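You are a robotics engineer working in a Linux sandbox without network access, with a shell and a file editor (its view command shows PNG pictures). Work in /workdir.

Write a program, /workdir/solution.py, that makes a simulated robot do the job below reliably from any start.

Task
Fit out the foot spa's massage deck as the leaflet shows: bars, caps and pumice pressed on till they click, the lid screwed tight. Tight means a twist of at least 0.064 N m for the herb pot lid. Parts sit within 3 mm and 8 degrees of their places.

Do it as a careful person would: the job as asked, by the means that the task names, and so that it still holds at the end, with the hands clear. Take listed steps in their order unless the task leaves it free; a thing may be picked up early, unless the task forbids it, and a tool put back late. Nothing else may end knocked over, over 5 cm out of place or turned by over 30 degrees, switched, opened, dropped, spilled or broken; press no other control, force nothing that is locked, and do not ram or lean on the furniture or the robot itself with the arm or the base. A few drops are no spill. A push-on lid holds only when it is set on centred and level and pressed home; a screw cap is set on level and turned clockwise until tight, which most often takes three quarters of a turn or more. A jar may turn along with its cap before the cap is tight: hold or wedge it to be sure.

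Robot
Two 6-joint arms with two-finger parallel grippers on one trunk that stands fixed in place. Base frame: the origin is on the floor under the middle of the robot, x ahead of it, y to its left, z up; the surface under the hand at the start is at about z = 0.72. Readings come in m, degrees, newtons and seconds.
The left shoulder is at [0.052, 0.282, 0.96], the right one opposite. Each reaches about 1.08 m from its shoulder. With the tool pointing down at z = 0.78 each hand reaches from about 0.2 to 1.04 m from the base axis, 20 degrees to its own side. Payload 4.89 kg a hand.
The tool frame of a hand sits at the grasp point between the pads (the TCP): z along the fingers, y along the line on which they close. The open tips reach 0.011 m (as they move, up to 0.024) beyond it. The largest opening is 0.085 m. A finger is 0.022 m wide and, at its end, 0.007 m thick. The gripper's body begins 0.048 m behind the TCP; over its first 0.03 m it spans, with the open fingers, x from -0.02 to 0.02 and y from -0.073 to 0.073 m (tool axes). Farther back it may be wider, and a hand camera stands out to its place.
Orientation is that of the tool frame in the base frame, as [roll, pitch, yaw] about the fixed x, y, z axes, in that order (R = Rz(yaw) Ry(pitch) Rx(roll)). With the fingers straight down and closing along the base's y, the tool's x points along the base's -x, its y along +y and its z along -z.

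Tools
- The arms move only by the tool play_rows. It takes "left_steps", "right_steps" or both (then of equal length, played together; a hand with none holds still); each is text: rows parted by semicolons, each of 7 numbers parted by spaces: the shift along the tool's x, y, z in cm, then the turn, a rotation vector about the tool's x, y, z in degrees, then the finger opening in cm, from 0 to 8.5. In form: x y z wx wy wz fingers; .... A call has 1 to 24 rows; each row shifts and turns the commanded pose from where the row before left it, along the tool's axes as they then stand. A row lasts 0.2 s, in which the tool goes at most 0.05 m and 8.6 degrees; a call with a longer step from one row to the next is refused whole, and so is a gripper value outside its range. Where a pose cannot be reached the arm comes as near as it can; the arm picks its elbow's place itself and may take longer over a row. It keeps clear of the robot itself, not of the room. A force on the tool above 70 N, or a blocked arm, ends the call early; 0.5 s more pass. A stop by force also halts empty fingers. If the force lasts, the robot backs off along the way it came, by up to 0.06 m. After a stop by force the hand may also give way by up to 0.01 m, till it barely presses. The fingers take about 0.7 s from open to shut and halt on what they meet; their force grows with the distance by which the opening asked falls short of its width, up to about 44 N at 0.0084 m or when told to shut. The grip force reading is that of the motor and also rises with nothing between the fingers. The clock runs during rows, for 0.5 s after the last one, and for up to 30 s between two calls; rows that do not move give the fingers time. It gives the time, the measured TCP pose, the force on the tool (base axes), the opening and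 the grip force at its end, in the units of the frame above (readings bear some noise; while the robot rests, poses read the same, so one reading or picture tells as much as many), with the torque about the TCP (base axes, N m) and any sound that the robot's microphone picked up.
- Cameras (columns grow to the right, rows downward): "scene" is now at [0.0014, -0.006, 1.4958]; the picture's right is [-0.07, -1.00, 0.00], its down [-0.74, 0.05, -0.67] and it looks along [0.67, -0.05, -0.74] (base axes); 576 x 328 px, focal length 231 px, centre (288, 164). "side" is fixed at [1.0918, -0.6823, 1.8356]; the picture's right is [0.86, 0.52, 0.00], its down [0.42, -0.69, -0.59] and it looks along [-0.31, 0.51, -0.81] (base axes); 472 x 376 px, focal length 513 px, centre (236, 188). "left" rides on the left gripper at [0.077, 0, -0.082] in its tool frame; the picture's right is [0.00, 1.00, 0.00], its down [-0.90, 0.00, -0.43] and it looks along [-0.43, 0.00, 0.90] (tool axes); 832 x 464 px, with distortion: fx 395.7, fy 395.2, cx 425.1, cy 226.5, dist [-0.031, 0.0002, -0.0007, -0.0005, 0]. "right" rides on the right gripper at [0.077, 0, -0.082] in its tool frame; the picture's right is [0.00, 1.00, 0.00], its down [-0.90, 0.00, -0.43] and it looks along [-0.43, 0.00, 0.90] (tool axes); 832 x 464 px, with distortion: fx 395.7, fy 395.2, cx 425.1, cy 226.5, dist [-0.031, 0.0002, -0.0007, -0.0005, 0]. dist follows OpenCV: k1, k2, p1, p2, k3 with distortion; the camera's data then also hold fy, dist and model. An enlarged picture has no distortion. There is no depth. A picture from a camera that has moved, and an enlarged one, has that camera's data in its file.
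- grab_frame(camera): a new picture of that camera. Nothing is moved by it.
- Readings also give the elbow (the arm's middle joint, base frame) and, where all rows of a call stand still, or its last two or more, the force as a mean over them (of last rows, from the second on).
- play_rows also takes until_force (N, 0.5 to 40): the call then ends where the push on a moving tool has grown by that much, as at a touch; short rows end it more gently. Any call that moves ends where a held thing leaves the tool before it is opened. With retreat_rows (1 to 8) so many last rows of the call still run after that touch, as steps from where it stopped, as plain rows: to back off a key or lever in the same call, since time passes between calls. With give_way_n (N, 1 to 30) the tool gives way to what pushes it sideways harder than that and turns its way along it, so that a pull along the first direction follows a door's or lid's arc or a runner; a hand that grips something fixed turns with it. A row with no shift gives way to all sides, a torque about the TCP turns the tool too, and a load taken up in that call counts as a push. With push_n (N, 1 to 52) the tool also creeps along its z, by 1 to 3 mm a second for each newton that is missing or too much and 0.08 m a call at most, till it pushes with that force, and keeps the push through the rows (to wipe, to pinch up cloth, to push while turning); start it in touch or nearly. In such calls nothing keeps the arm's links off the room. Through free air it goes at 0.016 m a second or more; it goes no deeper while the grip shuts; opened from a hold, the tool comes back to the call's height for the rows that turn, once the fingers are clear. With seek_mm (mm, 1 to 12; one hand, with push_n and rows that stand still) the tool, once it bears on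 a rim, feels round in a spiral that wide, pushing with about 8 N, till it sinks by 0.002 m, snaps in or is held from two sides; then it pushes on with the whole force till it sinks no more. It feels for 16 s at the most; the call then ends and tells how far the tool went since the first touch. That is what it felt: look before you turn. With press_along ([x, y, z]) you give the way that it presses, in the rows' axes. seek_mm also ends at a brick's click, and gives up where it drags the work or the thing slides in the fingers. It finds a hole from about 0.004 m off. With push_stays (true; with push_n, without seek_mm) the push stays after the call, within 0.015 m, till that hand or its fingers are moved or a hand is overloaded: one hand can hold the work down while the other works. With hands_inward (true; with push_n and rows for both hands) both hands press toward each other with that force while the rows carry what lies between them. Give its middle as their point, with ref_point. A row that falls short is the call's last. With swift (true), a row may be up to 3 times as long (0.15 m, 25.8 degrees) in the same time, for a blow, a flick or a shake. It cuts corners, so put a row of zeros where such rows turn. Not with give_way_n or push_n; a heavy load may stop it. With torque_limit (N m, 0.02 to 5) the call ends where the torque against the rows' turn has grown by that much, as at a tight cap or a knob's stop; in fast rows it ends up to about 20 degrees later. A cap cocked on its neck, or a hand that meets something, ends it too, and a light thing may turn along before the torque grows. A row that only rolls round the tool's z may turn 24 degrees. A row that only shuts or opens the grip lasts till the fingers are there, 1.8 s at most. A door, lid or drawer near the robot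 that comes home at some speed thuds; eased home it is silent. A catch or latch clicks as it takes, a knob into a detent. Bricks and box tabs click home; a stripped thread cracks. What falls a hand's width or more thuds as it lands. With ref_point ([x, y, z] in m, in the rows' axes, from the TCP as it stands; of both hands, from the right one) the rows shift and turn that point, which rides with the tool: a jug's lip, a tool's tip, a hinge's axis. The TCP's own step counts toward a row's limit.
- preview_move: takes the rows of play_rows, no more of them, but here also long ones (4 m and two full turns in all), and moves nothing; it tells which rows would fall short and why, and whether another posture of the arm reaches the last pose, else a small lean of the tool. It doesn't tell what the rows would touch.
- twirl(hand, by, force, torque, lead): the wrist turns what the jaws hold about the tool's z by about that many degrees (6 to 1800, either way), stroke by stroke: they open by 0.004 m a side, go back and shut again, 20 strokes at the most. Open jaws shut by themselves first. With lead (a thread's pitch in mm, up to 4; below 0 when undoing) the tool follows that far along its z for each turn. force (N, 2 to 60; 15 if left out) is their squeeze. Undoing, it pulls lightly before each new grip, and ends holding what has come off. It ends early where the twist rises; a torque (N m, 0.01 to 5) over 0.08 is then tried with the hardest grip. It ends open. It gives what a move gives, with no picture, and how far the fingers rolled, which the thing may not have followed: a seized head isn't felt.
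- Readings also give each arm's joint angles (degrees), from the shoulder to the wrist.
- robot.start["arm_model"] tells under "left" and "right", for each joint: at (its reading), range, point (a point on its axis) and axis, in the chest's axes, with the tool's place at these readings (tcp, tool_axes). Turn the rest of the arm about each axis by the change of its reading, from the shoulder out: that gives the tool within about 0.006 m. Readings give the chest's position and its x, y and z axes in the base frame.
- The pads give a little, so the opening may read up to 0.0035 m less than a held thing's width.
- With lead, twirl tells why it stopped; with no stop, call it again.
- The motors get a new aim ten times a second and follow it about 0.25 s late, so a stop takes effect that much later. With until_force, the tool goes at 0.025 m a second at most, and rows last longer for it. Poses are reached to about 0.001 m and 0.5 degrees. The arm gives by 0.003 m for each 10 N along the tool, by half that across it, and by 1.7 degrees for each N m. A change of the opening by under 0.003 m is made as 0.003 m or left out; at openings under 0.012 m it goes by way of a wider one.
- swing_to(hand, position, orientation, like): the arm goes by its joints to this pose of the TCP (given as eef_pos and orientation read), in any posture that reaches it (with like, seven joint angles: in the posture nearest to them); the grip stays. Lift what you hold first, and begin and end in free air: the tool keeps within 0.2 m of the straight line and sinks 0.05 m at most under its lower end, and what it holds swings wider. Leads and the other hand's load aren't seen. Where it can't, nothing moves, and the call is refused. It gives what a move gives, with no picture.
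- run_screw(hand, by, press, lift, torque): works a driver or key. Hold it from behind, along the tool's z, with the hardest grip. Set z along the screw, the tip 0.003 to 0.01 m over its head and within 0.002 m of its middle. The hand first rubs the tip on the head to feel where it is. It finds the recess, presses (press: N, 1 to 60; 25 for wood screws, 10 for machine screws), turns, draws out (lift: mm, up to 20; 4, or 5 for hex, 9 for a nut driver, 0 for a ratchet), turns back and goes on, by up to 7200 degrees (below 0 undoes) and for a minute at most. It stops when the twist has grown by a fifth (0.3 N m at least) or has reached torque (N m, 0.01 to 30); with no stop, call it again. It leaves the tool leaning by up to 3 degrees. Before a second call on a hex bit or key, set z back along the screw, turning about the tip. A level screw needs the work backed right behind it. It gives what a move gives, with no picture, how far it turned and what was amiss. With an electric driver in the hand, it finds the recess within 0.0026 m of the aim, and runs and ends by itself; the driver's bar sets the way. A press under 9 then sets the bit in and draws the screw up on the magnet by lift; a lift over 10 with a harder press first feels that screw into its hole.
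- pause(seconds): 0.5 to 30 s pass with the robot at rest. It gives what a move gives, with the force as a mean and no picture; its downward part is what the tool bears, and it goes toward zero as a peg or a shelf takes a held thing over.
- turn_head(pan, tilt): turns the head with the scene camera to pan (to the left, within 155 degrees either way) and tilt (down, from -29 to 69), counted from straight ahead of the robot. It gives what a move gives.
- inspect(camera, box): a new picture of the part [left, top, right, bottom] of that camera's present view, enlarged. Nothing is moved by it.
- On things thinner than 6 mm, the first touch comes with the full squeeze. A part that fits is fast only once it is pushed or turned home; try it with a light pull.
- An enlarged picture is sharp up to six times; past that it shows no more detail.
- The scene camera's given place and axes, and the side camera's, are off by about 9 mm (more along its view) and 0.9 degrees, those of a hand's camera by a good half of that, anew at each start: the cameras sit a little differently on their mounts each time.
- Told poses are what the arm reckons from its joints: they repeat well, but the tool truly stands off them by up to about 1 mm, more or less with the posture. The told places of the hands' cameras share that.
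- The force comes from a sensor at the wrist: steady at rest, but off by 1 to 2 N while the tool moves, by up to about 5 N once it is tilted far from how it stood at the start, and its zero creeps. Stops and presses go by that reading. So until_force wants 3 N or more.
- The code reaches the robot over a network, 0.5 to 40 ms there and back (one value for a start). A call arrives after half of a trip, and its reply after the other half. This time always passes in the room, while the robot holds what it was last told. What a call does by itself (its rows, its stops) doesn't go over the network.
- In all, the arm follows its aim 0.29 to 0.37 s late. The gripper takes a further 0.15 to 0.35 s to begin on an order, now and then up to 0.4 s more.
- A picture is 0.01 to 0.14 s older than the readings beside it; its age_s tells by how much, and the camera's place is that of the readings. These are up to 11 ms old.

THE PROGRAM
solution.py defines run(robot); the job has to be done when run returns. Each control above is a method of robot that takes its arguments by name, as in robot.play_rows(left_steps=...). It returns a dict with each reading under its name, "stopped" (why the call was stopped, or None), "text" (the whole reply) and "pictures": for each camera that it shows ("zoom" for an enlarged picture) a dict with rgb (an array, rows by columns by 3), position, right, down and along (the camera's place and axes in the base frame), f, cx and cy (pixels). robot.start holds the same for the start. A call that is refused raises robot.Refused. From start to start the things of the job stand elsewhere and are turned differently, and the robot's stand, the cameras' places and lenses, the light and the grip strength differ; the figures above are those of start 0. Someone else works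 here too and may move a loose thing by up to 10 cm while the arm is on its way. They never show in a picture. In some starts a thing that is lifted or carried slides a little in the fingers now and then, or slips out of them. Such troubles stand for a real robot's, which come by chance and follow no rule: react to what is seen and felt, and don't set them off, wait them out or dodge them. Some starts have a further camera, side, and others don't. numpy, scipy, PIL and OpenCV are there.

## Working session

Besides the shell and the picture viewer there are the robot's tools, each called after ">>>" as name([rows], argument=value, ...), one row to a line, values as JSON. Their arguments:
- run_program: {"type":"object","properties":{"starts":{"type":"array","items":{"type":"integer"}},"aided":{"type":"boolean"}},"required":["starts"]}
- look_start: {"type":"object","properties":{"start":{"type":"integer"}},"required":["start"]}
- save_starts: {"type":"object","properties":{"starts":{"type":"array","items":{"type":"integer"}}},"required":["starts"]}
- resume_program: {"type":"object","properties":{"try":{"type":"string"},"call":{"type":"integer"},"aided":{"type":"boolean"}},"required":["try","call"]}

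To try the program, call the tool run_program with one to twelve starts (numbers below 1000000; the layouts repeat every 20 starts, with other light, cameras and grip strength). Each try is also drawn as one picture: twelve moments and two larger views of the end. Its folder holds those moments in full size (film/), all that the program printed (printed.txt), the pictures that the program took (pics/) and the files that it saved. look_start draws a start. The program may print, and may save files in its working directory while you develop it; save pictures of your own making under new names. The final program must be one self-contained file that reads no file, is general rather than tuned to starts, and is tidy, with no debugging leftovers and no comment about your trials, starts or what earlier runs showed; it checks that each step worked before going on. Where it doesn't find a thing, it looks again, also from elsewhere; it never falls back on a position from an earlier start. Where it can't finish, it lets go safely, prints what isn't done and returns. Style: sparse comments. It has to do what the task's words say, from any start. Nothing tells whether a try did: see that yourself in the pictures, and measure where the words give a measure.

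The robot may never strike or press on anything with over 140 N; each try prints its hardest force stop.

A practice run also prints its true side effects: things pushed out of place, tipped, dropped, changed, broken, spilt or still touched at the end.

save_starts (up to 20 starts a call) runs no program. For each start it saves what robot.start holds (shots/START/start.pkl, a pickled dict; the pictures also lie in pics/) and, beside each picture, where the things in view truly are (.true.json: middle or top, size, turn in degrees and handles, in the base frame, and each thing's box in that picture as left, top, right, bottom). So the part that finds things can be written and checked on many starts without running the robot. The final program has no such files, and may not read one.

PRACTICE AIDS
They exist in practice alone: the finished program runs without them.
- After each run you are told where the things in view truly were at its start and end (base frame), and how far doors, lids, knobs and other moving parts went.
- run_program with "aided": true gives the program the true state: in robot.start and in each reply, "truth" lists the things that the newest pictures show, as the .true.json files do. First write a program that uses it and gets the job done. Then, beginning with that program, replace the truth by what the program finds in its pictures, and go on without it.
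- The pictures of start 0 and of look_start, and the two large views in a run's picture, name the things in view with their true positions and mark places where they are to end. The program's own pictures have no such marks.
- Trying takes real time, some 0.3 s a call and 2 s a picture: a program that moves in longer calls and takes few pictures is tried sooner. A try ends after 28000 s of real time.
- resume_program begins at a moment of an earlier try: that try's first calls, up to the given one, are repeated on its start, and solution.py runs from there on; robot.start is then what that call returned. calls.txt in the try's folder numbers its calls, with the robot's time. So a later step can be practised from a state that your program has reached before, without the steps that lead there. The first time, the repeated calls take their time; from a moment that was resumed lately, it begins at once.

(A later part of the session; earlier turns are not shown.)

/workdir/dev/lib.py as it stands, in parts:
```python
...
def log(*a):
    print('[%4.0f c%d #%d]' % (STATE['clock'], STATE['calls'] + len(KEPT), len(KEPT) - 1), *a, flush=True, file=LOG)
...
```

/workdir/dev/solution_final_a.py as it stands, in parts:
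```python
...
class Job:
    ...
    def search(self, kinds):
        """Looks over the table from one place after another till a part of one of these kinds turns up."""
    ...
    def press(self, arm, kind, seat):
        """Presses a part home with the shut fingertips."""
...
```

View /workdir/pics/m1.png

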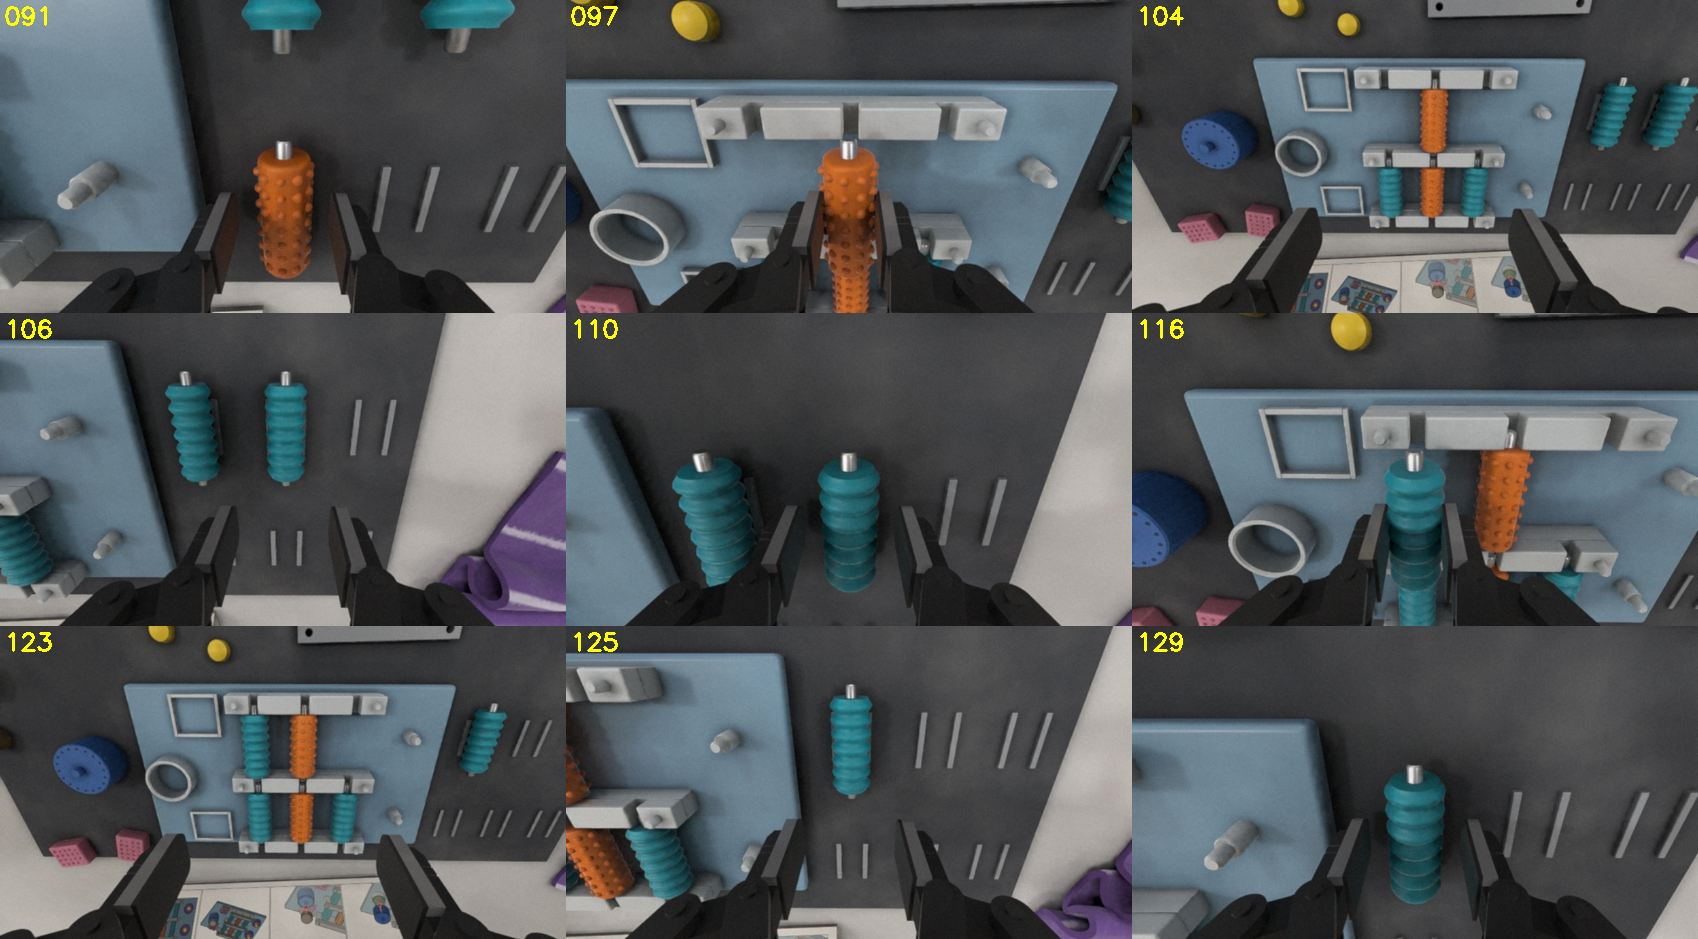

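```bash
cd /workdir && python3 - <<'EOF'
import glob,cv2,numpy as np
F=sorted(glob.glob('runs/025_start36/pics/*zoom*.png'))
tiles=[]
for i in range(59,68):
    im=cv2.resize(cv2.imread(F[i]),None,fx=0.68,fy=0.68); cv2.putText(im,F[i][-12:-9],(4,24),0,0.8,(0,255,255),2); tiles.append(im)
cv2.imwrite('pics/m1.png',np.vstack([np.hstack(tiles[i:i+3]) for i in range(0,9,3)]))
EOF
awk '$1>=238 && $1<=276' runs/025_start36/calls.txt | tr '\n' ';'; echo; grep -c inspect runs/025_start36/calls.txt; grep inspect runs/025_start36/calls.txt | sed -n '58,69p' | tr '\n' ';'
```

```text
238 451.9 s play_rows;239 455.1 s play_rows;240 456.7 s play_rows;241 456.8 s inspect;242 458.4 s play_rows;243 461.0 s play_rows;244 462.0 s play_rows;245 463.4 s play_rows;246 465.2 s play_rows;247 466.2 s play_rows;248 467.6 s play_rows;249 469.4 s play_rows;250 470.4 s play_rows;251 471.8 s play_rows;252 473.6 s play_rows;253 474.7 s play_rows;254 476.1 s play_rows;255 477.9 s play_rows;256 478.9 s play_rows;257 480.3 s play_rows;258 482.0 s play_rows;259 483.0 s play_rows;260 484.4 s play_rows;261 486.3 s play_rows;262 487.9 s play_rows;263 489.2 s play_rows;264 490.2 s play_rows;265 491.6 s play_rows;266 494.2 s play_rows;267 496.0 s play_rows;268 497.6 s play_rows;269 499.5 s play_rows;270 501.7 s play_rows;271 503.5 s play_rows;272 505.7 s play_rows;273 506.9 s play_rows;274 509.5 s play_rows;275 509.6 s inspect;276 512.5 s play_rows;
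92
225 427.6 s inspect;231 439.4 s inspect;233 443.0 s inspect;236 448.1 s inspect;241 456.8 s inspect;275 509.6 s inspect;277 512.5 s inspect;280 517.7 s inspect;285 525.0 s inspect;297 544.0 s inspect;300 555.0 s inspect;302 558.4 s inspect;
```

View /workdir/pics/m1.png

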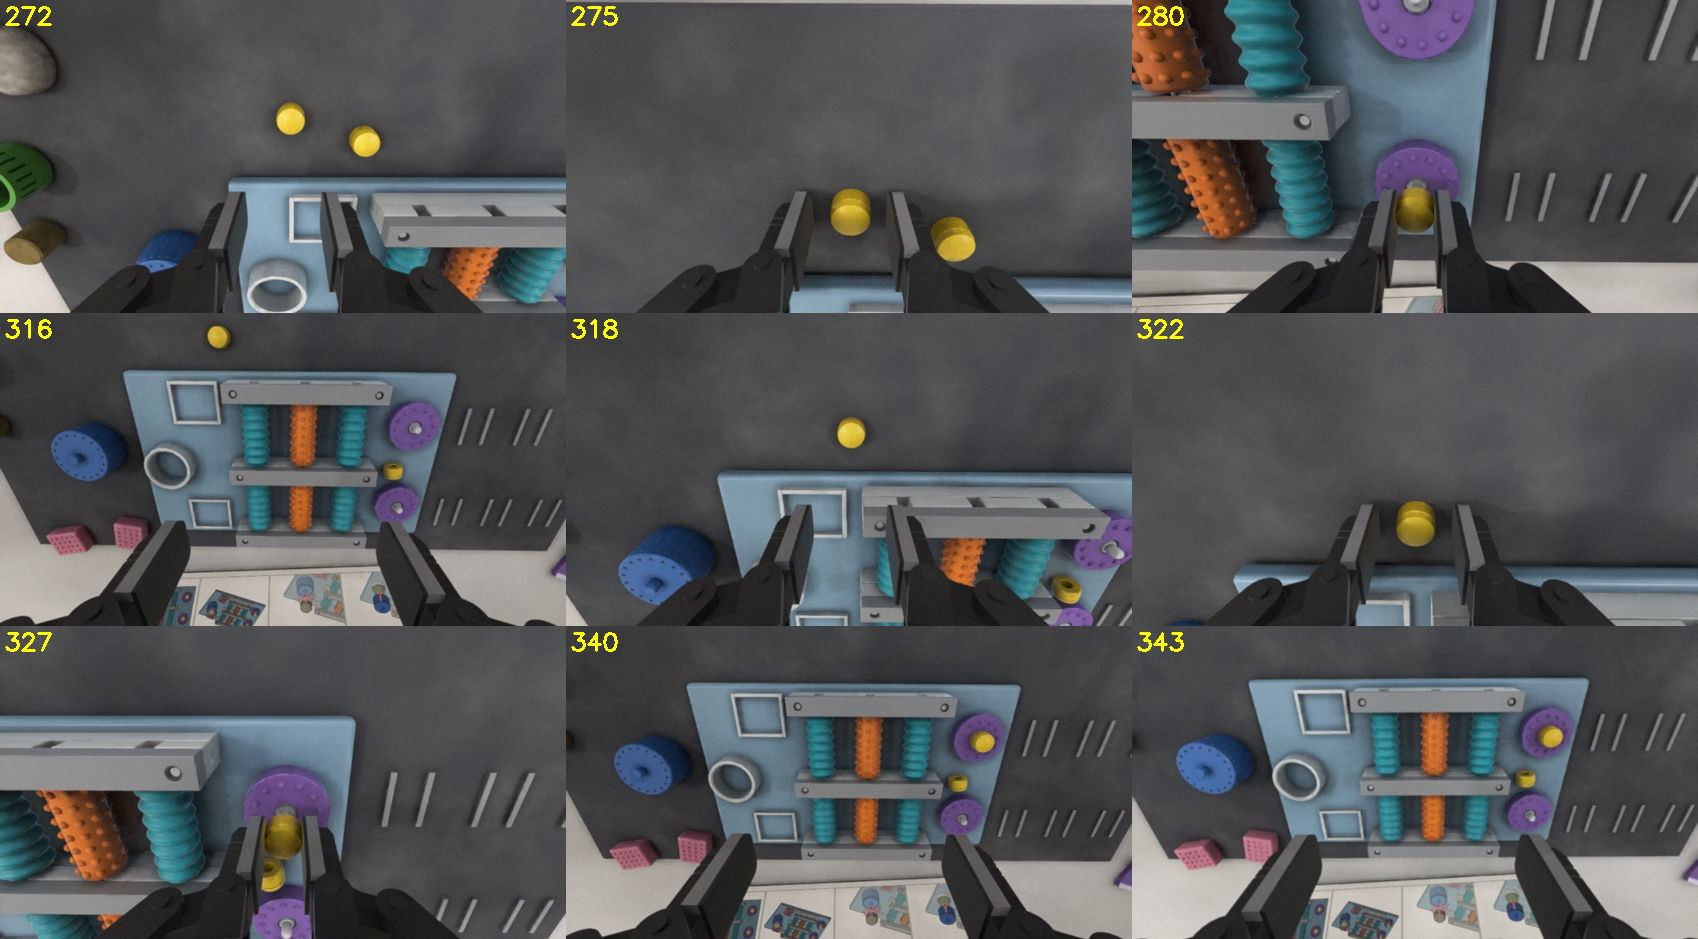

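```bash
cd /workdir && python3 - <<'EOF'
import glob,re,collections,numpy as np
tries=collections.defaultdict(collections.Counter); touch=collections.defaultdict(list); press=collections.defaultdict(list); rev=[]
for f in sorted(glob.glob('runs/01[1-9]*/log.txt')+glob.glob('runs/02*/log.txt')):
    cur=None; n=0; gl=[]
    def flush():
        if n: tries[cur][n]+=1
        if n>=3 and cur in('disc cap','pumice','keeper bar'): print(f[5:-8],cur,n,gl)
    for l in open(f):
        m=re.search(r'== (left|right) ([a-z ]+?) \(',l)
        if '==' in l: flush(); n=0; gl=[]; cur=m.group(2) if m else None
        m=re.search(r'  gap (\(.*?\)) (\S+)',l)
        if m: n+=1; gl.append(m.group(1).replace(' ','')+m.group(2))
        m=re.search(r'tips touch (\S+)',l)
        if m: touch[cur].append(float(m.group(1)))
        m=re.search(r'  press (\d+) (\S+)',l)
        if m: press[cur,m.group(1)].append(float(m.group(2)))
        if 'REVIEW' in l: rev.append((f[5:-8],l.strip()[:90]))
    flush()
for k,v in tries.items(): print(k,sorted(v.items()))
for k,v in touch.items(): print('touch',k,len(v),np.percentile(v,[0,5,50,95,100]).round(1))
for k,v in press.items(): print('press',k,len(v),np.percentile(v,[0,5,50,95,100]).round(1))
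print(collections.Counter(re.search(r'REVIEW ([a-z ]+ \w+)',l).group(1) for _,l in rev))
for r in rev:
    if re.search('(cap|pumice|bar) False',r[1]): print(r)
EOF
```

```text
011_start29 disc cap 11 ['(0,0)6.3', '(-1,0)6.2', '(1,0)6.5', '(0,1)6.4', '(0,-1)6.3', '(-1,1)6.3', '(-1,-1)6.4', '(1,1)6.5', '(1,-1)6.4', '(-2,0)6.3', '(2,0)6.4']
011_start29 disc cap 11 ['(0,0)6.5', '(-1,0)6.6', '(1,0)6.5', '(0,1)6.4', '(0,-1)6.2', '(-1,1)6.2', '(-1,-1)6.2', '(1,1)6.2', '(1,-1)6.3', '(-2,0)6.0', '(2,0)6.3']
011_start29 disc cap 11 ['(0,0)6.6', '(-1,0)6.2', '(1,0)6.6', '(0,1)6.5', '(0,-1)6.4', '(-1,1)6.4', '(-1,-1)6.4', '(1,1)6.3', '(1,-1)6.4', '(-2,0)6.3', '(2,0)6.5']
011_start29 disc cap 11 ['(0,0)6.3', '(-1,0)6.5', '(1,0)6.4', '(0,1)6.5', '(0,-1)6.3', '(-1,1)6.3', '(-1,-1)6.3', '(1,1)6.2', '(1,-1)6.3', '(-2,0)6.4', '(2,0)6.2']
011_start29 disc cap 11 ['(0,0)6.6', '(-1,0)6.5', '(1,0)6.4', '(0,1)6.4', '(0,-1)6.5', '(-1,1)6.3', '(-1,-1)6.2', '(1,1)6.3', '(1,-1)6.1', '(-2,0)6.4', '(2,0)6.1']
011_start29 disc cap 11 ['(0,0)6.4', '(-1,0)6.6', '(1,0)6.6', '(0,1)6.6', '(0,-1)6.6', '(-1,1)6.6', '(-1,-1)6.6', '(1,1)6.4', '(1,-1)6.4', '(-2,0)6.5', '(2,0)6.6']
011_start29 disc cap 11 ['(0,0)6.5', '(-1,0)6.2', '(1,0)6.2', '(0,1)6.3', '(0,-1)6.6', '(-1,1)6.4', '(-1,-1)6.3', '(1,1)6.2', '(1,-1)6.2', '(-2,0)6.3', '(2,0)6.2']
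011_start29 disc cap 11 ['(0,0)6.4', '(-1,0)6.4', '(1,0)6.5', '(0,1)6.4', '(0,-1)6.3', '(-1,1)6.2', '(-1,-1)6.3', '(1,1)6.6', '(1,-1)6.2', '(-2,0)6.2', '(2,0)6.3']
011_start29 disc cap 11 ['(0,0)6.6', '(-1,0)6.5', '(1,0)6.6', '(0,1)6.6', '(0,-1)6.6', '(-1,1)6.6', '(-1,-1)6.7', '(1,1)6.5', '(1,-1)6.7', '(-2,0)6.6', '(2,0)6.5']
011_start29 disc cap 11 ['(0,0)6.4', '(-1,0)6.6', '(1,0)6.5', '(0,1)6.4', '(0,-1)6.5', '(-1,1)6.4', '(-1,-1)6.4', '(1,1)6.4', '(1,-1)6.3', '(-2,0)6.4', '(2,0)6.5']
011_start29 disc cap 11 ['(0,0)6.4', '(-1,0)6.2', '(1,0)6.4', '(0,1)6.3', '(0,-1)6.4', '(-1,1)6.3', '(-1,-1)6.2', '(1,1)6.3', '(1,-1)6.2', '(-2,0)6.1', '(2,0)6.2']
011_start29 disc cap 11 ['(0,0)6.5', '(-1,0)6.5', '(1,0)6.6', '(0,1)6.5', '(0,-1)6.5', '(-1,1)6.7', '(-1,-1)6.6', '(1,1)6.6', '(1,-1)6.4', '(-2,0)6.5', '(2,0)6.7']
011_start29 disc cap 11 ['(0,0)6.3', '(-1,0)6.4', '(1,0)6.4', '(0,1)6.3', '(0,-1)6.5', '(-1,1)6.3', '(-1,-1)6.4', '(1,1)6.4', '(1,-1)6.1', '(-2,0)6.3', '(2,0)6.4']
023_start13 keeper bar 11 ['(0,0)13.4', '(-1,0)13.7', '(1,0)13.4', '(0,1)13.4', '(0,-1)13.6', '(-1,1)13.5', '(-1,-1)13.4', '(1,1)13.4', '(1,-1)13.5', '(-2,0)13.3', '(2,0)13.5']
studded roller [(1, 60), (11, 1)]
ribbed roller [(1, 115), (2, 4)]
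keeper bar [(1, 75), (2, 1), (11, 1)]
heel disc [(1, 39), (2, 1), (3, 3), (4, 1), (6, 1), (8, 1)]
disc cap [(1, 38), (11, 13)]
toe pad [(1, 33), (2, 3)]
herb basket [(1, 17), (2, 1)]
herb block [(1, 17)]
lid [(1, 12), (2, 1), (3, 1), (4, 1), (8, 1)]
pumice [(1, 16)]
touch keeper bar 76 [0.3 1.2 1.5 2.1 2.4]
touch disc cap 38 [1.5 1.7 2.  2.5 2.5]
touch pumice 16 [1.2 1.3 1.6 1.8 2. ]
press ('keeper bar', '30') 76 [-0.3 -0.2  0.2  0.7  0.9]
press ('disc cap', '30') 38 [-0.1 -0.1  0.4  0.8  0.9]
press ('pumice', '30') 16 [-0.3 -0.2  0.2  0.4  0.6]
press ('keeper bar', '50') 1 [0.1 0.1 0.1 0.1 0.1]
press ('keeper bar', '52') 1 [0.1 0.1 0.1 0.1 0.1]
Counter()
```

```bash
cd /workdir && ls && wc -l src/*.py && cat src/f_job.py
```

```text
build.py
dev
pics
runs
shots
solution.py
src
src_v011
src_v015
src_v023
src_v025
start0
  193 src/a_geo.py
  129 src/b_models.py
  367 src/c_vision.py
  129 src/d_arm.py
  141 src/e_scene.py
  607 src/f_job.py
   42 src/z_debug.py
 1608 total


# ---------------------------------------------------------------- the job

PITCH_RANGE = (-52, 76)   # of a hand near the mat; its camera limits the one way, its wrist the other


def grips_on(kind, for_seating):
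    """(cost, the hand's pose in the part's frame, the width gripped), the best first."""
    def grip(cost, shift=0.0, rise=0.0, pitch=0, across=False):
        width = np.ptp(kind.points[:, 0]) if across else kind.width
        return (cost, pose((shift, 0, kind.tips + rise), 90 * across, pitch) @ pose((0, 0, tip_depth(width))), width)

    rise = kind.height - kind.tips - (0.013 if kind in ROLLERS else 0.003)
    grips = [grip(0, kind.shift), grip(3, kind.shift, min(rise, 0.005))]
    if not for_seating:
        grips = [grip(0), grip(2, pitch=-20), grip(3, rise=rise), grip(4, rise=rise, pitch=-20)]
        grips += [grip(12 * abs(k), k * kind.length) for k in (-0.4, -0.25, 0.25, 0.4) if kind.long]
        grips += [grip(1, across=True)] * (kind is PAD or kind in ROLLERS)
    return grips


def askew_grips(part):
    """(cost, the hand's pose, the width gripped, the hand's pitch that would stand the part upright)."""
    kind = part.kind
    points, yaws = apply(part.pose, kind.points), range(0, 360, 3)
    widths = np.array([np.ptp(points @ pose(yaw=yaw)[:3, 1]) for yaw in yaws])
    flat_sides = (widths < np.minimum(np.roll(widths, 1), np.roll(widths, -1)) + 0.02 * MM) & (widths < WIDE - 0.006)
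    for yaw, width in zip(np.array(yaws)[flat_sides], widths[flat_sides]):
        shifts = (0, -0.25, 0.25, -0.4, 0.4) if width < kind.length / 2 else (0,)
        x, y, z = part.pose[:3, 2] @ pose(yaw=yaw)[:3, :3]
        pad = gripper_shape(width)[0].points
        for pitch, depth, shift in product((PITCH_RANGE[0], -30, 0, 30, 55), (8, 2), shifts):
            middle = apply(part.pose, (shift * kind.length, 0, kind.height / 2))
            H = pose(middle, yaw, pitch) @ pose((0, 0, tip_depth(width) - depth * MM))
            H = raised(H, max(points[:, 2].min() + 1.5 * MM - apply(H, pad)[:, 2].min(), 0))
            wanted = pitch + np.degrees(np.arctan2(-x, z))
            left = abs(wanted - np.clip(wanted, -50, 60)) + np.degrees(np.arcsin(abs(y)))
            yield left / 6 + abs(pitch) / 30 + (8 - depth) / 3 + 8 * abs(shift), H, width, wanted


def grip_at_rest(kind, held, pitch=0):
    """The grip, in the frame of a place on the mat, with which a hand at this pitch sets a part there, and the drop left."""
    lean = pose(pitch=pitch)
    foot = apply(lean @ held, kind.points)[:, 2].min()
    origin = np.r_[(lean @ held @ kind.middle)[:2, 3], min(foot, apply(lean, HAND_BODY)[:, 2].min() - 2 * MM)]
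    return (0, pose(-origin, pitch=pitch), np.ptp(apply(held, kind.points)[:, 1])), foot - origin[2]


def turns_of(kind):
    return range(0, 360, 15) if kind.round else (0, 180)


class Job:
    def __init__(self, robot):
        self.robot, self.scene, self.busy, self.step = robot, Scene(), None, []
        self.arms = [Arm(robot, side) for side in ('right', 'left')]
        self.balked = None                       # a seat whose part would not click and has to come off again
        self.chance = np.random.default_rng(0)   # keeps a remedy that failed from being chosen over and over
        STATE['ctx'] = lambda: (self.scene.deck, [(p.kind.name, p.pose) for p in self.scene.loose], [(k.name, s) for k, s in self.scene.fitted])  #D

    # ------------------------------------------------------------ getting about and looking

    def travel(self, arm, T):
        """Goes to T by way of a height at which the fingers and their load clear everything."""
        hang = max([0.024] + [P[2, 3] - arm.load.foot(P) for P in (arm.aim, upright(T), T) if arm.load])
        floor = self.scene.top() + 0.01 + hang
        if arm.aim[2, 3] < floor - 0.005:
            arm.go(raised(arm.aim, floor - arm.aim[2, 3]), 0)
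        high = raised(T, max(floor - T[2, 3], 0))
        for end in (arm.aim, high):
            if tilt_of(end) > 25:
                arm.go(arm.drawn_in(upright(end)), 0)
        arm.go(high)
        if T[2, 3] < floor - MM and not arm.feel(T, 6, 4 * MM):
            raise Setback('the hand met something on its way down')

    def park(self, arm):
        if apart(arm.aim, arm.rest) > 0.01:
            if self.scene.deck is None:
                arm.go(arm.rest)
            else:
                self.travel(arm, arm.rest)

    def use(self, arm):
        if arm is self.busy:
            return
        self.park(self.arms[arm is self.arms[0]])
        known = arm.level is not None
        if not known:
            self.get_bearings(arm)
        self.busy = arm
        self.scene.set_level(arm.level)
        if known:
            self.survey(arm)

    def get_bearings(self, arm):
        """Finds the deck, and from several views of it how the camera sits on its mount."""
        side = np.sign(arm.base[1])
        for x, y in ((0.55, 0.12), (0.42, 0.05), (0.55, -0.08), (0.6, 0.3)):
            arm.go(pose((x, y * side, 1.08)))
            views = [arm.look()]
            deck = find_deck(views[0], 0.725)
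            if deck is None:
                continue
            deck = upright(deck)
            for yaw, height in ((-70, 0.15), (0, 0.11), (70, 0.15)):
                arm.go(arm.drawn_in(pose((deck @ PLATE)[:3, 3] + [0, 0, height], yaw * side) @ pose((-0.02, 0, 0))))
                views.append(arm.look())
            mount, deck, quality = calibrate(views, deck)
            log(arm.side, 'mount', fmt(mount), 'deck', fmt(deck), '%.2f' % quality)  #D
            if quality > 0.5:
                arm.mount, arm.level = mount, deck[2, 3]
                self.scene.set_level(arm.level)
                self.scene.deck = upright(deck)
                if self.scene.mat is None:
                    self.scene.mat = self.scene.deck
                for view in views:
                    self.scene.notice(view)
                return
        raise Setback('the deck was not found')

    def glance(self, arm):
        view = arm.look()
        self.scene.notice(view)
        return view

    def survey(self, arm):
        """Takes the deck's pose anew from a view of all of it."""
        scene = self.scene
        arm.asked = arm.asked if arm.load else WIDE
        for height in (0.19, 0.19, 0.3, 0.19):
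            self.travel(arm, arm.drawn_in(pose(apply(scene.deck, (-0.04, -0.015, height)))))
            view = arm.look()
            fit = Fit([view], DECK, scene.deck, spread([5, 5, 0.01], [0.01, 0.01, 2]), scene.things()[1:], 5 * MM)
            log('  survey', fs(fit), fmt(fit.pose))  #D
            if fit.match > 0.4:
                scene.deck = upright(fit.pose)
                return view
            deck = find_deck(view, scene.level)
            if deck is not None:
                scene.deck = pose((*deck[:2, 3], scene.level), yaw_of(deck))
        raise Setback('the deck was not found')

    def search(self, kinds):
        """Looks over the table from one place after another till a part of one of these kinds turns up."""
        missing = sum(map(self.scene.missing, kinds))
        for x, y, z, yaw in ((-0.2, 0.16, 0.24, 0), (-0.2, -0.16, 0.24, 0), (-0.03, -0.2, 0.2, 0), (-0.03, 0.2, 0.2, 0),
                             (-0.05, 0.1, 0.22, 90), (-0.1, 0.1, 0.22, -110), (-0.05, -0.1, 0.22, -90), (-0.1, -0.1, 0.22, 110)):
            arm = self.arms[y > 0]
            self.use(arm)
            arm.asked = WIDE
            self.travel(arm, arm.drawn_in(self.scene.mat @ pose((x, y, z), yaw)))
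            self.glance(arm)
            if sum(map(self.scene.missing, kinds)) < missing:
                return
        self.scene.dismissed = []
        raise Setback(f'no {kinds[0].name} was found')

    # ------------------------------------------------------------ choosing

    def ease(self, arm, H, width, margins=(9, 6, 4, 2.5), but=None):
        """(score, opening) for standing at H about a part of this width; the score is below zero if it is tight."""
        spare = min(arm.spare_reach(H), arm.spare_reach(raised(H, 0.07)))
        best = (-np.inf, WIDE)
        if spare < 0.003 or arm.bulk(H)[:, 2].min() < self.scene.level + MM:
            return best
        headroom = self.scene.room(arm.bulk(H), but)
        for margin in margins:
            opening = min(width + 2 * margin * MM, WIDE)
            room = min(self.scene.room(apply(H, finger_points(opening)), but), headroom) / MM
            score = 5 + min(room, (opening - width) / 2 / MM - 1, 6) - 20 * (room < 0.3) + 100 * min(spare, 0.03) - abs(yaw_of(H)) / 90
            best = max(best, (score, opening))
            if room > margin - 1:
                break
        return best

    def stance(self, arm, kind, T, grip, margins=(9, 6, 4, 2.5), but=None):
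        """(score, opening, turn) of the best way to stand about a part at T."""
        return max((*self.ease(arm, T @ pose(yaw=turn) @ grip[1], grip[2], margins, but), turn) for turn in turns_of(kind))

    def seating_score(self, arm, kind, seat, grip):
        score = self.stance(arm, kind, raised(self.scene.deck @ seat, kind.short), grip, (3,))[0]
        return max(score, 0) if np.isfinite(score) else score

    def choose(self, parts, seats):
        """The best (score, arm, part, grip, seat) for taking a part straight to its seat."""
        options = []
        for arm, part in product(self.arms, parts):
            for grip in grips_on(part.kind, True):
                score = self.stance(arm, part.kind, part.pose, grip, but=part)[0] - grip[0]
                options += [(score + self.seating_score(arm, kind, seat, grip) + 3 * (arm is self.busy) - 0.3 * i, arm, part, grip, seat)
                            for i, (kind, seat) in enumerate(seats) if kind is part.kind and score > 0]
                if score > 8:
                    break
        return max((option for option in options if option[0] > 0), key=lambda option: option[0], default=None)

    def free_spot(self, arm, part, grip, takers):
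        """(score, pose) of a clear place on the mat where this arm can put the part and one of takers can take it."""
        kind, scene = part.kind, self.scene
        yaws = (0,) if kind.round else (45, 135) if kind is PAD else (0, 90)
        spots = [scene.mat @ pose((x, y, 0), yaw) for x in np.arange(-0.19, 0.11, 0.02) for y in np.arange(-0.3, 0.31, 0.02)
                 for yaw in yaws if x < -0.11 or y < -0.19]
        spots += [T for other, T in scene.vacated if other.length == kind.length]
        body = np.array([(a * (kind.length + 0.015 * (kind in ROLLERS)), b * kind.width, 0.007)
                         for a in np.linspace(-0.5, 0.5, 7) for b in (-0.5, 0, 0.5)])

        def reaches(arm, T):
            return arm.spare_reach(pose(T[:3, 3] + [0, 0, 0.1])) > 0.005

        spots = [T for T in spots if scene.within_mat(apply(T, body)) > 0.008 and reaches(arm, T) and any(reaches(a, T) for a in takers)]
        rooms = [min(scene.room(apply(T, body), part, 0.025), scene.within_mat(apply(T, body)) * (1 if part.sure else 0.5))
                 - 0.03 * apart(T, part.pose) for T in spots]
        best = (-np.inf, None)
        for i in np.argsort(rooms)[::-1][:10]:
            put, _, turn = self.stance(arm, kind, spots[i], grip, (4,), part)
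            take = max(self.stance(taker, kind, spots[i], grips_on(kind, True)[0], but=part)[0] for taker in takers)
            score = min(put, take) + rooms[i] / MM / 2
            if score > best[0]:
                best = (score, spots[i] @ pose(yaw=turn))
        return best

    def takers(self, kind, seats):
        return [arm for arm in self.arms
                if any(k is kind and self.seating_score(arm, k, seat, grips_on(k, True)[0]) >= 0 for k, seat in seats)]

    def shift_one(self, parts, seats):
        """Moves a part that is hemmed in, or out of reach for the arm that has to seat it, to a better place."""
        options = [(self.stance(arm, part.kind, part.pose, grip, but=part)[0], arm, part, grip)
                   for part in parts for arm in self.arms for grip in grips_on(part.kind, False)]
        for score, arm, part, grip in sorted(options, key=lambda option: option[3][0] - option[0]):
            takers = self.takers(part.kind, seats) if score > 0 else []
            spot = self.free_spot(arm, part, grip, takers)[1] if takers else None
            if spot is not None:
                log('== shift', arm.side, part.kind.name, '%.1f' % score, fmt(part.pose), fmt(grip[1]), '->', fmt(spot))  #D
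                self.pick(arm, part, grip)
                return self.put_down(arm, spot @ grip[1])
        self.nudge(self.chance.choice(parts))

    # ------------------------------------------------------------ taking a part

    def pick(self, arm, part, grip):
        kind, scene = part.kind, self.scene
        self.use(arm)
        _, arm.asked, turn = self.stance(arm, kind, part.pose, grip, but=part)
        before = part.pose
        lookout = raised(part.pose @ pose(yaw=turn) @ grip[1], 0.065) @ pose((0.005 if kind is BAR else 0.025, 0, 0))
        self.travel(arm, arm.drawn_in(lookout, 0.003))
        above = self.glance(arm)
        if part not in scene.loose or apart(before, part.pose) > 0.012:
            scene.elusive.append(before)
            raise Setback(f'the {kind.name} is not where it was')
        score, arm.asked, turn = self.stance(arm, kind, part.pose, grip, but=part)
        log('look', fmt(part.pose), '%.1f' % score, turn, arm.asked)  #D
        part.failures += 1
        if score < 0:
            raise Setback(f'there is no room to take the {kind.name}')
        T = upright(part.pose @ pose(yaw=turn))
        H = T @ grip[1]
        arm.go(raised(H, 0.05))
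        if not arm.play(arm.line(H, 4 * MM, False) + [H], until_force=6):
            raise Setback(f'a finger met something at the {kind.name}')
        view = arm.look()
        fit = fit_part(view, kind, T, scene.things(part), 6, 3, 6)
        middle = apply(T, (0, 0, kind.height / 2))
        slants = [(middle - v.cam[:3, 3])[:2] / (v.cam[2, 3] - middle[2]) for v in (above, view)]
        error = (fit.pose - T)[:2, 3] @ (slants[1] - slants[0]) / np.sum((slants[1] - slants[0]) ** 2)
        log('  around', fs(fit), 'vs above', fmt(inv(T) @ fit.pose), 'z error %.1f' % (error / MM))  #D
        if fit.match < 0.5 or apart(fit.pose, T) > 0.008:
            raise Setback(f'the {kind.name} is not between the fingers')
        if abs(error) > 0.0045:
            part.pose = pose((*(-error * slants[0]), error)) @ part.pose
            raise Setback(f'the {kind.name} stands at another height')
        held = inv(grip[1])
        held[:3, 3] = apply(inv(view.hand), fit.pose[:3, 3]) * [1, 0, 1]
< truncated lines 297-337 >
... put', fmt(H), 'at %.1f' % ((arm.hand()[2, 3] - H[2, 3]) / MM), forces(arm))  #D
        part.pose = H @ part.pose
        self.let_go(arm, 4 * MM)
        self.scene.loose.append(part)

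    # ------------------------------------------------------------ parts that have tumbled

    def handiest(self, T):
        over = pose((*T[:2, 3], self.scene.level + 0.09))
        return max(self.arms, key=lambda arm: min(arm.spare_reach(over), 0.04) + 0.02 * (arm is self.busy))

    def examine(self, part):
        """Finds from three sides how a doubtful part lies."""
        scene, kind, about = self.scene, part.kind, part.middle()
        over = pose((*about[:2], scene.top() + 0.035))
        arm = self.handiest(over)
        self.use(arm)
        arm.asked, views = WIDE, []
        for yaw in (-70, 0, 70):
            T = arm.drawn_in(over @ pose(yaw=yaw) @ pose((-0.03, 0, 0)))
            self.travel(arm, raised(T, max(-2 * scene.before_leaflet(apply(T, finger_points(WIDE))), 0)))
            views.append(arm.look())
        starts = [T for T in (triangulate(views, kind, about, scene.things(part)), pose(about, yaw_of(part.pose))) if T is not None]
        for start in starts:
            fit = fit_askew(views, kind, start, scene.things(part), lambda T: scene.misfit(part, T))
            log('examine', kind.name, fmt(pose(about)), fmt(start), fs(fit), 'h%.2f' % fit.holes, fmt(fit.pose @ kind.middle), 'tilt %.0f misfit %.1f' % (tilt_of(fit.pose), scene.misfit(part, fit.pose) / MM))  #D
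            for view, marks in zip(views, getattr(fit, 'marks', [])): view.marks.append(marks)  #D
            if borne_out(kind, fit) and scene.misfit(part, fit.pose) < 0.006:
                break
        else:
            scene.loose.remove(part)
            scene.dismissed.append(over)
            raise Setback(f'the {kind.name} is not where it was')
        part.pose = fit.pose
        log('  ', views[-1].notes)  #D
        part.sure = (tilt_of(part.pose) < 15 and np.ptp(apply(part.pose, kind.points * [1, 1, 0])[:, 2]) < 0.004
                     and sum(apart(T, part.pose) < 0.006 for T in scene.elusive) < 2)
        if part.sure:
            T = upright(part.pose @ kind.middle) @ inv(kind.middle)
            part.pose = raised(T, (scene.level - T[2, 3]) * (abs(scene.level - T[2, 3]) < 0.003))

    def set_right(self, part):
        """Puts a part that lies askew on the mat, as nearly upright as the hand can turn it in one go."""
        kind, options = part.kind, []
        for (cost, H, width, wanted), arm in product(askew_grips(part), self.arms):
            score, opening = self.ease(arm, H, width, but=part)
            if score > 0:
                options.append((score - cost + 3 * (arm is self.busy) + self.chance.normal(0, 0.3), arm, H, width, opening, wanted))
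        if not options or part.on_edge():
            return self.nudge(part)
        _, arm, H, width, opening, wanted = max(options, key=lambda option: option[0])
        held = inv(H) @ part.pose
        for pitch in dict.fromkeys(np.clip(wanted, *PITCH_RANGE).clip(-most, most) for most in (90, 68, 60, 45, 30, 0)):
            grip, drop = grip_at_rest(kind, held, pitch)
            score, spot = self.free_spot(arm, part, grip, self.arms)
            if score > 0 and drop < 0.01:
                break
        part.failures += 1
        if spot is None:
            raise Setback(f'there is no place to put the {kind.name}')
        log('== right', arm.side, kind.name, fmt(H), 'w %.1f wanted %.0f' % (width / MM, wanted), '->', fmt(spot @ grip[1]), '%.1f' % score)  #D
        self.use(arm)
        arm.asked = opening
        self.travel(arm, H)
        self.close_on(arm, part, held, width)
        self.put_down(arm, spot @ grip[1])

    def nudge(self, part):
        """Slides a part toward open ground, with the shut fingertips behind it or else on its top, which tips a bar on edge."""
        scene, kind, arm = self.scene, part.kind, self.handiest(part.pose)
        skin, heights = apply(part.pose, kind.skin), apply(part.pose, kind.points)[:, 2]
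        place = pose((*part.middle()[:2], heights.min()), yaw_of(part.pose))
        least, edge = min(scene.room(skin, part), 0) - 1.5 * MM, min(scene.within_mat(skin), 0.01)
        part.failures, part.sure, options = 0, False, []
        for heading, far in product(range(0, 360, 15 if kind.round else 90), (0.015, 0.03, 0.05)):
            ahead = place @ pose(yaw=heading)
            path = [pose(k * far * ahead[:3, 0]) for k in np.linspace(0, 1, 8)]
            if scene.room(np.concatenate([apply(T, skin) for T in path]), part) < least or scene.within_mat(apply(path[-1], skin)) < edge:
                continue
            gain = max(self.stance(arm, kind, path[-1] @ place, grip, (9, 3), part)[0]
                       for grip in grips_on(kind, False)[::4 if kind.round else 1])
            behind = apply(inv(ahead), skin)[:, 0].min() - 0.015
            touches = [(behind, 0, 2 * MM)] + [(0, y * MM, np.ptp(heights)) for y in (0, -5, 5)]
            for (x, y, z), turn in product(touches, (0, 90, 180, 270)):
                start = ahead @ pose((x, y, z + tip_depth(0)), turn)
                end = pose((far + 0.005 * (x < 0)) * ahead[:3, 0]) @ start
                if min(self.ease(arm, H, 0, (0,), part)[0] for H in (start, path[4] @ start, end)) > 0:
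                    suits = x == 0 and heading % 180 == 90 if part.on_edge() else x < 0
                    options.append((gain + 10 * suits - abs(y) / MM / 2 + self.chance.normal(0, 2), start, end, x < 0))
        if not options:
            raise Setback(f'the {kind.name} is out of reach or wedged')
        _, start, end, from_behind = max(options, key=lambda option: option[0])
        log('== nudge', arm.side, kind.name, '%.1f' % _, from_behind, fmt(start), '->', fmt(end))  #D
        self.use(arm)
        arm.asked = 0.0
        if from_behind:
            self.travel(arm, start)
            arm.feel(end, 10, 3 * MM)
        else:
            self.travel(arm, raised(start, 0.005))
            arm.play([arm.aim] * 5 + arm.line(raised(end, 0.005), 2 * MM, False), push_n=5)
        arm.aim = arm.hand()
        log('  nudged', fmt(arm.aim), forces(arm))  #D
        part.pose = pose((arm.aim - start)[:3, 3] * [0.7, 0.7, 0]) @ part.pose
        arm.go(raised(arm.aim, 0.04), 0)

    # ------------------------------------------------------------ seating it

    def offer(self, arm, seat):
        """Brings the held part just over its seat, guided by pictures; gives the hand's pose for the part at home."""
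        scene, part = self.scene, arm.load
        over = part.kind.entry + 0.005
        self.travel(arm, raised(scene.deck @ seat @ inv(part.pose), over))
        view = arm.look()
        self.check_hold(arm, view)
        shifts = np.array([(x, y, 0) for x in range(-10, 11) for y in range(-10, 11)]) * MM / 4
        shift = best_shift(view, DECK, scene.deck, scene.things()[1:], shifts, (scene.deck @ seat)[:3, 3])
        log('  deck m0', fmt(pose(shift) @ scene.deck), 'at seat', fmt(pose(shift)))  #D
        home = pose(shift) @ scene.deck @ seat @ inv(part.pose)
        arm.go(raised(home, over))
        return home

    def lower(self, arm, home):
        """Lowers the held part into its seat. Where it meets the rim, it is lifted and tried a little aside."""
        kind = arm.load.kind
        deepest = kind.short if kind is BLOCK else -0.003
        for aside in ((0, 0), (-1, 0), (1, 0), (0, 1), (0, -1), (-1, 1), (-1, -1), (1, 1), (1, -1), (-2, 0), (2, 0)):
            T = home @ pose((*np.array(aside) * MM, 0))
            if any(aside):
                arm.go(raised(arm.aim, 0.003), 0)
                arm.go(raised(T, arm.aim[2, 3] - T[2, 3]))
            arm.feel(raised(T, deepest), 7, 1.5 * MM)
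            gap = arm.hand()[2, 3] - home[2, 3] - kind.short
            log('  gap', aside, '%.1f' % (gap / MM), fmt(inv(home) @ arm.hand()), forces(arm))  #D
            if not arm.holds():
                raise Setback(f'the {kind.name} slipped out')
            if gap < (3 if kind is LID else 2) * MM:
                return
        raise Setback(f'the {kind.name} does not go into its seat')

    def press(self, arm, kind, seat):
        """Presses a part home with the shut fingertips."""
        top = pose(apply(self.scene.deck @ seat, (0, 0, kind.height + tip_depth(0))), yaw_of(arm.aim))
        arm.asked = 0.0
        if apart(arm.aim, top) > 0.04:
            self.travel(arm, raised(top, 0.03))
        arm.go(raised(top, 0.03), 0)
        arm.go(raised(top, 0.012))
        arm.feel(raised(top, -0.003), 4, 1.5 * MM)
        log('  tips touch %.1f' % ((arm.hand()[2, 3] - top[2, 3]) / MM), forces(arm))  #D
        gap = 0.0
        for force in (30, 50, 52):
            if not arm.clicked:
                gap = arm.push(force, 6) - top[2, 3]
                log('  press', force, '%.1f' % (gap / MM))  #D
        home, arm.clicked = arm.clicked or gap < 0.6 * kind.short, False
        arm.go(raised(arm.aim, 0.03), 0)
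        if not home:
            self.balked = seat
            self.scene.loose.append(Part(kind, raised(self.scene.deck @ seat, gap), False))
            raise Setback(f'the {kind.name} did not click')

    def screw(self, arm):
        """Turns the lid, which lies on the pot between the fingers, until the twist rises and it turns no more."""
        for _ in range(4):
            arm.reading = self.robot.twirl(hand=arm.side, by=720, force=20, torque=0.12, lead=3)
            arm.aim, arm.asked = arm.hand(), arm.read('width')
            extra(arm.reading)  #D
            log('  twirl', fmt(inv(self.scene.deck) @ arm.hand()), forces(arm))  #D
            if arm.reading['fingers rolled'] < 15:
                return arm.go(raised(arm.aim, 0.05), 0)
        raise Setback('the lid does not come tight')

    def review(self, arm):
        """Looks at the seats of the step in hand: gives up those found empty, and finishes parts that fell into place."""
        scene = self.scene
        view = self.survey(arm)
        for kind, seat in self.step:
            seated = scene.shows_seated(view, kind, seat)
            if seated != scene.holds(seat):  #D
                log('  REVIEW', kind.name, seated, fmt(seat))  #D
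            if scene.holds(seat) and not seated and not kind.clicks:
                scene.fitted = [entry for entry in scene.fitted if entry[1] is not seat]
            elif seated and not scene.holds(seat) and seat is not self.balked:
                scene.loose = [part for part in scene.loose if part.kind is not kind or apart(part.pose, scene.deck @ seat) > 0.005]
                if kind.clicks:
                    self.press(arm, kind, seat)
                if kind is LID:
                    grip = grips_on(kind, True)[0]
                    _, arm.asked, turn = self.stance(arm, kind, raised(scene.deck @ seat, kind.short), grip, (5,))
                    self.travel(arm, raised(scene.deck @ seat, kind.short) @ pose(yaw=turn) @ grip[1])
                    self.screw(arm)
                scene.fitted.append((kind, seat))
        return view

    def install(self, arm, part, grip, seat):
        kind = part.kind
        log('==', arm.side, kind.name, fmt(part.pose), '->', fmt(seat), grip[0])  #D
        self.pick(arm, part, grip)
        turn = self.stance(arm, kind, raised(self.scene.deck @ seat, kind.short), grip, (3,))[2]
        self.lower(arm, self.offer(arm, seat @ pose(yaw=turn)))
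        if kind is LID:
            arm.load = None
            self.screw(arm)
        else:
            self.let_go(arm)
        if kind.clicks:
            self.press(arm, kind, seat)
        self.scene.fitted.append((kind, seat))
        self.review(arm)

    def empty_hand(self, arm):
        part = arm.load
        if part and arm.holds():
            grip, part.sure = grip_at_rest(part.kind, part.pose)[0], False
            spot = self.free_spot(arm, Part(part.kind, arm.aim, False), grip, self.arms)[1]
            self.put_down(arm, (self.scene.vacated[-1][1] if spot is None else spot) @ grip[1])
        elif part or arm.holds():
            self.let_go(arm)

    def recover(self):
        """Empties the hand and finds out what a setback has left."""
        arm, scene = self.busy, self.scene
        if arm is None:
            return
        scene.upset.update(kind for kind, _ in self.step)
        part = arm.load
        if part:
            scene.dismissed = []
        self.empty_hand(arm)
        arm.go(raised(arm.aim, scene.level + 0.16 - arm.aim[2, 3]), 0)
        arm.asked = WIDE
        arm.go(arm.drawn_in(upright(arm.aim) @ pose((-0.02, 0, 0))))
        self.glance(arm)
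        scene.notice(self.review(arm))
        if part and scene.missing(part.kind) > 0:
            self.search([part.kind])

    def advance(self):
        """Does the next thing that the leaflet calls for."""
        for arm in self.arms:
            if arm.level is None:
                self.use(arm)
        seats = self.scene.open_seats()
        self.step = next(step for step in STEPS if any(seat is seats[0][1] for _, seat in step))
        for part in list(self.scene.loose):
            if not part.sure:
                self.examine(part)
            if part.failures >= 2:
                return self.nudge(part)
            if not part.sure:
                return self.set_right(part)
        parts = [part for part in self.scene.loose if any(part.kind is kind for kind, _ in seats)]
        parts = [part for part in parts if part.pose[2, 3] > self.scene.level + 0.005] or parts   # those on top of things go first
        choice = self.choose(parts, seats)
        if choice:
            self.install(*choice[1:])
        elif parts:
            self.shift_one(parts, seats)
        else:
            self.search([kind for kind, _ in seats])

    def fit_out(self):
        most, tries, troubled = 0, 0, False
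        while self.scene.open_seats() and tries < 20:
            try:
                if troubled:
                    self.recover()
                troubled = False
                self.advance()
            except (Setback, self.robot.Refused) as setback:
                log('SETBACK', setback)  #D
                print(f'Setback: {setback}.')
                troubled = True
            count = len(self.scene.fitted)
            most, tries = max(most, count), 0 if count > most else tries + 1

    def withdraw(self):
        for arm in sorted(self.arms, key=lambda arm: arm is not self.busy):
            try:
                self.empty_hand(arm)
                self.park(arm)
            except (Setback, self.robot.Refused) as setback:
                print(f'The {arm.side} hand could not be taken clear: {setback}.')


def run(robot):
    job = Job(robot)
    job.fit_out()
    job.withdraw()
    missing = [kind.name for step in STEPS for kind, seat in step if not job.scene.holds(seat)]
    print('Not fitted: ' + ', '.join(missing) if missing else 'The deck is fitted out.')
```

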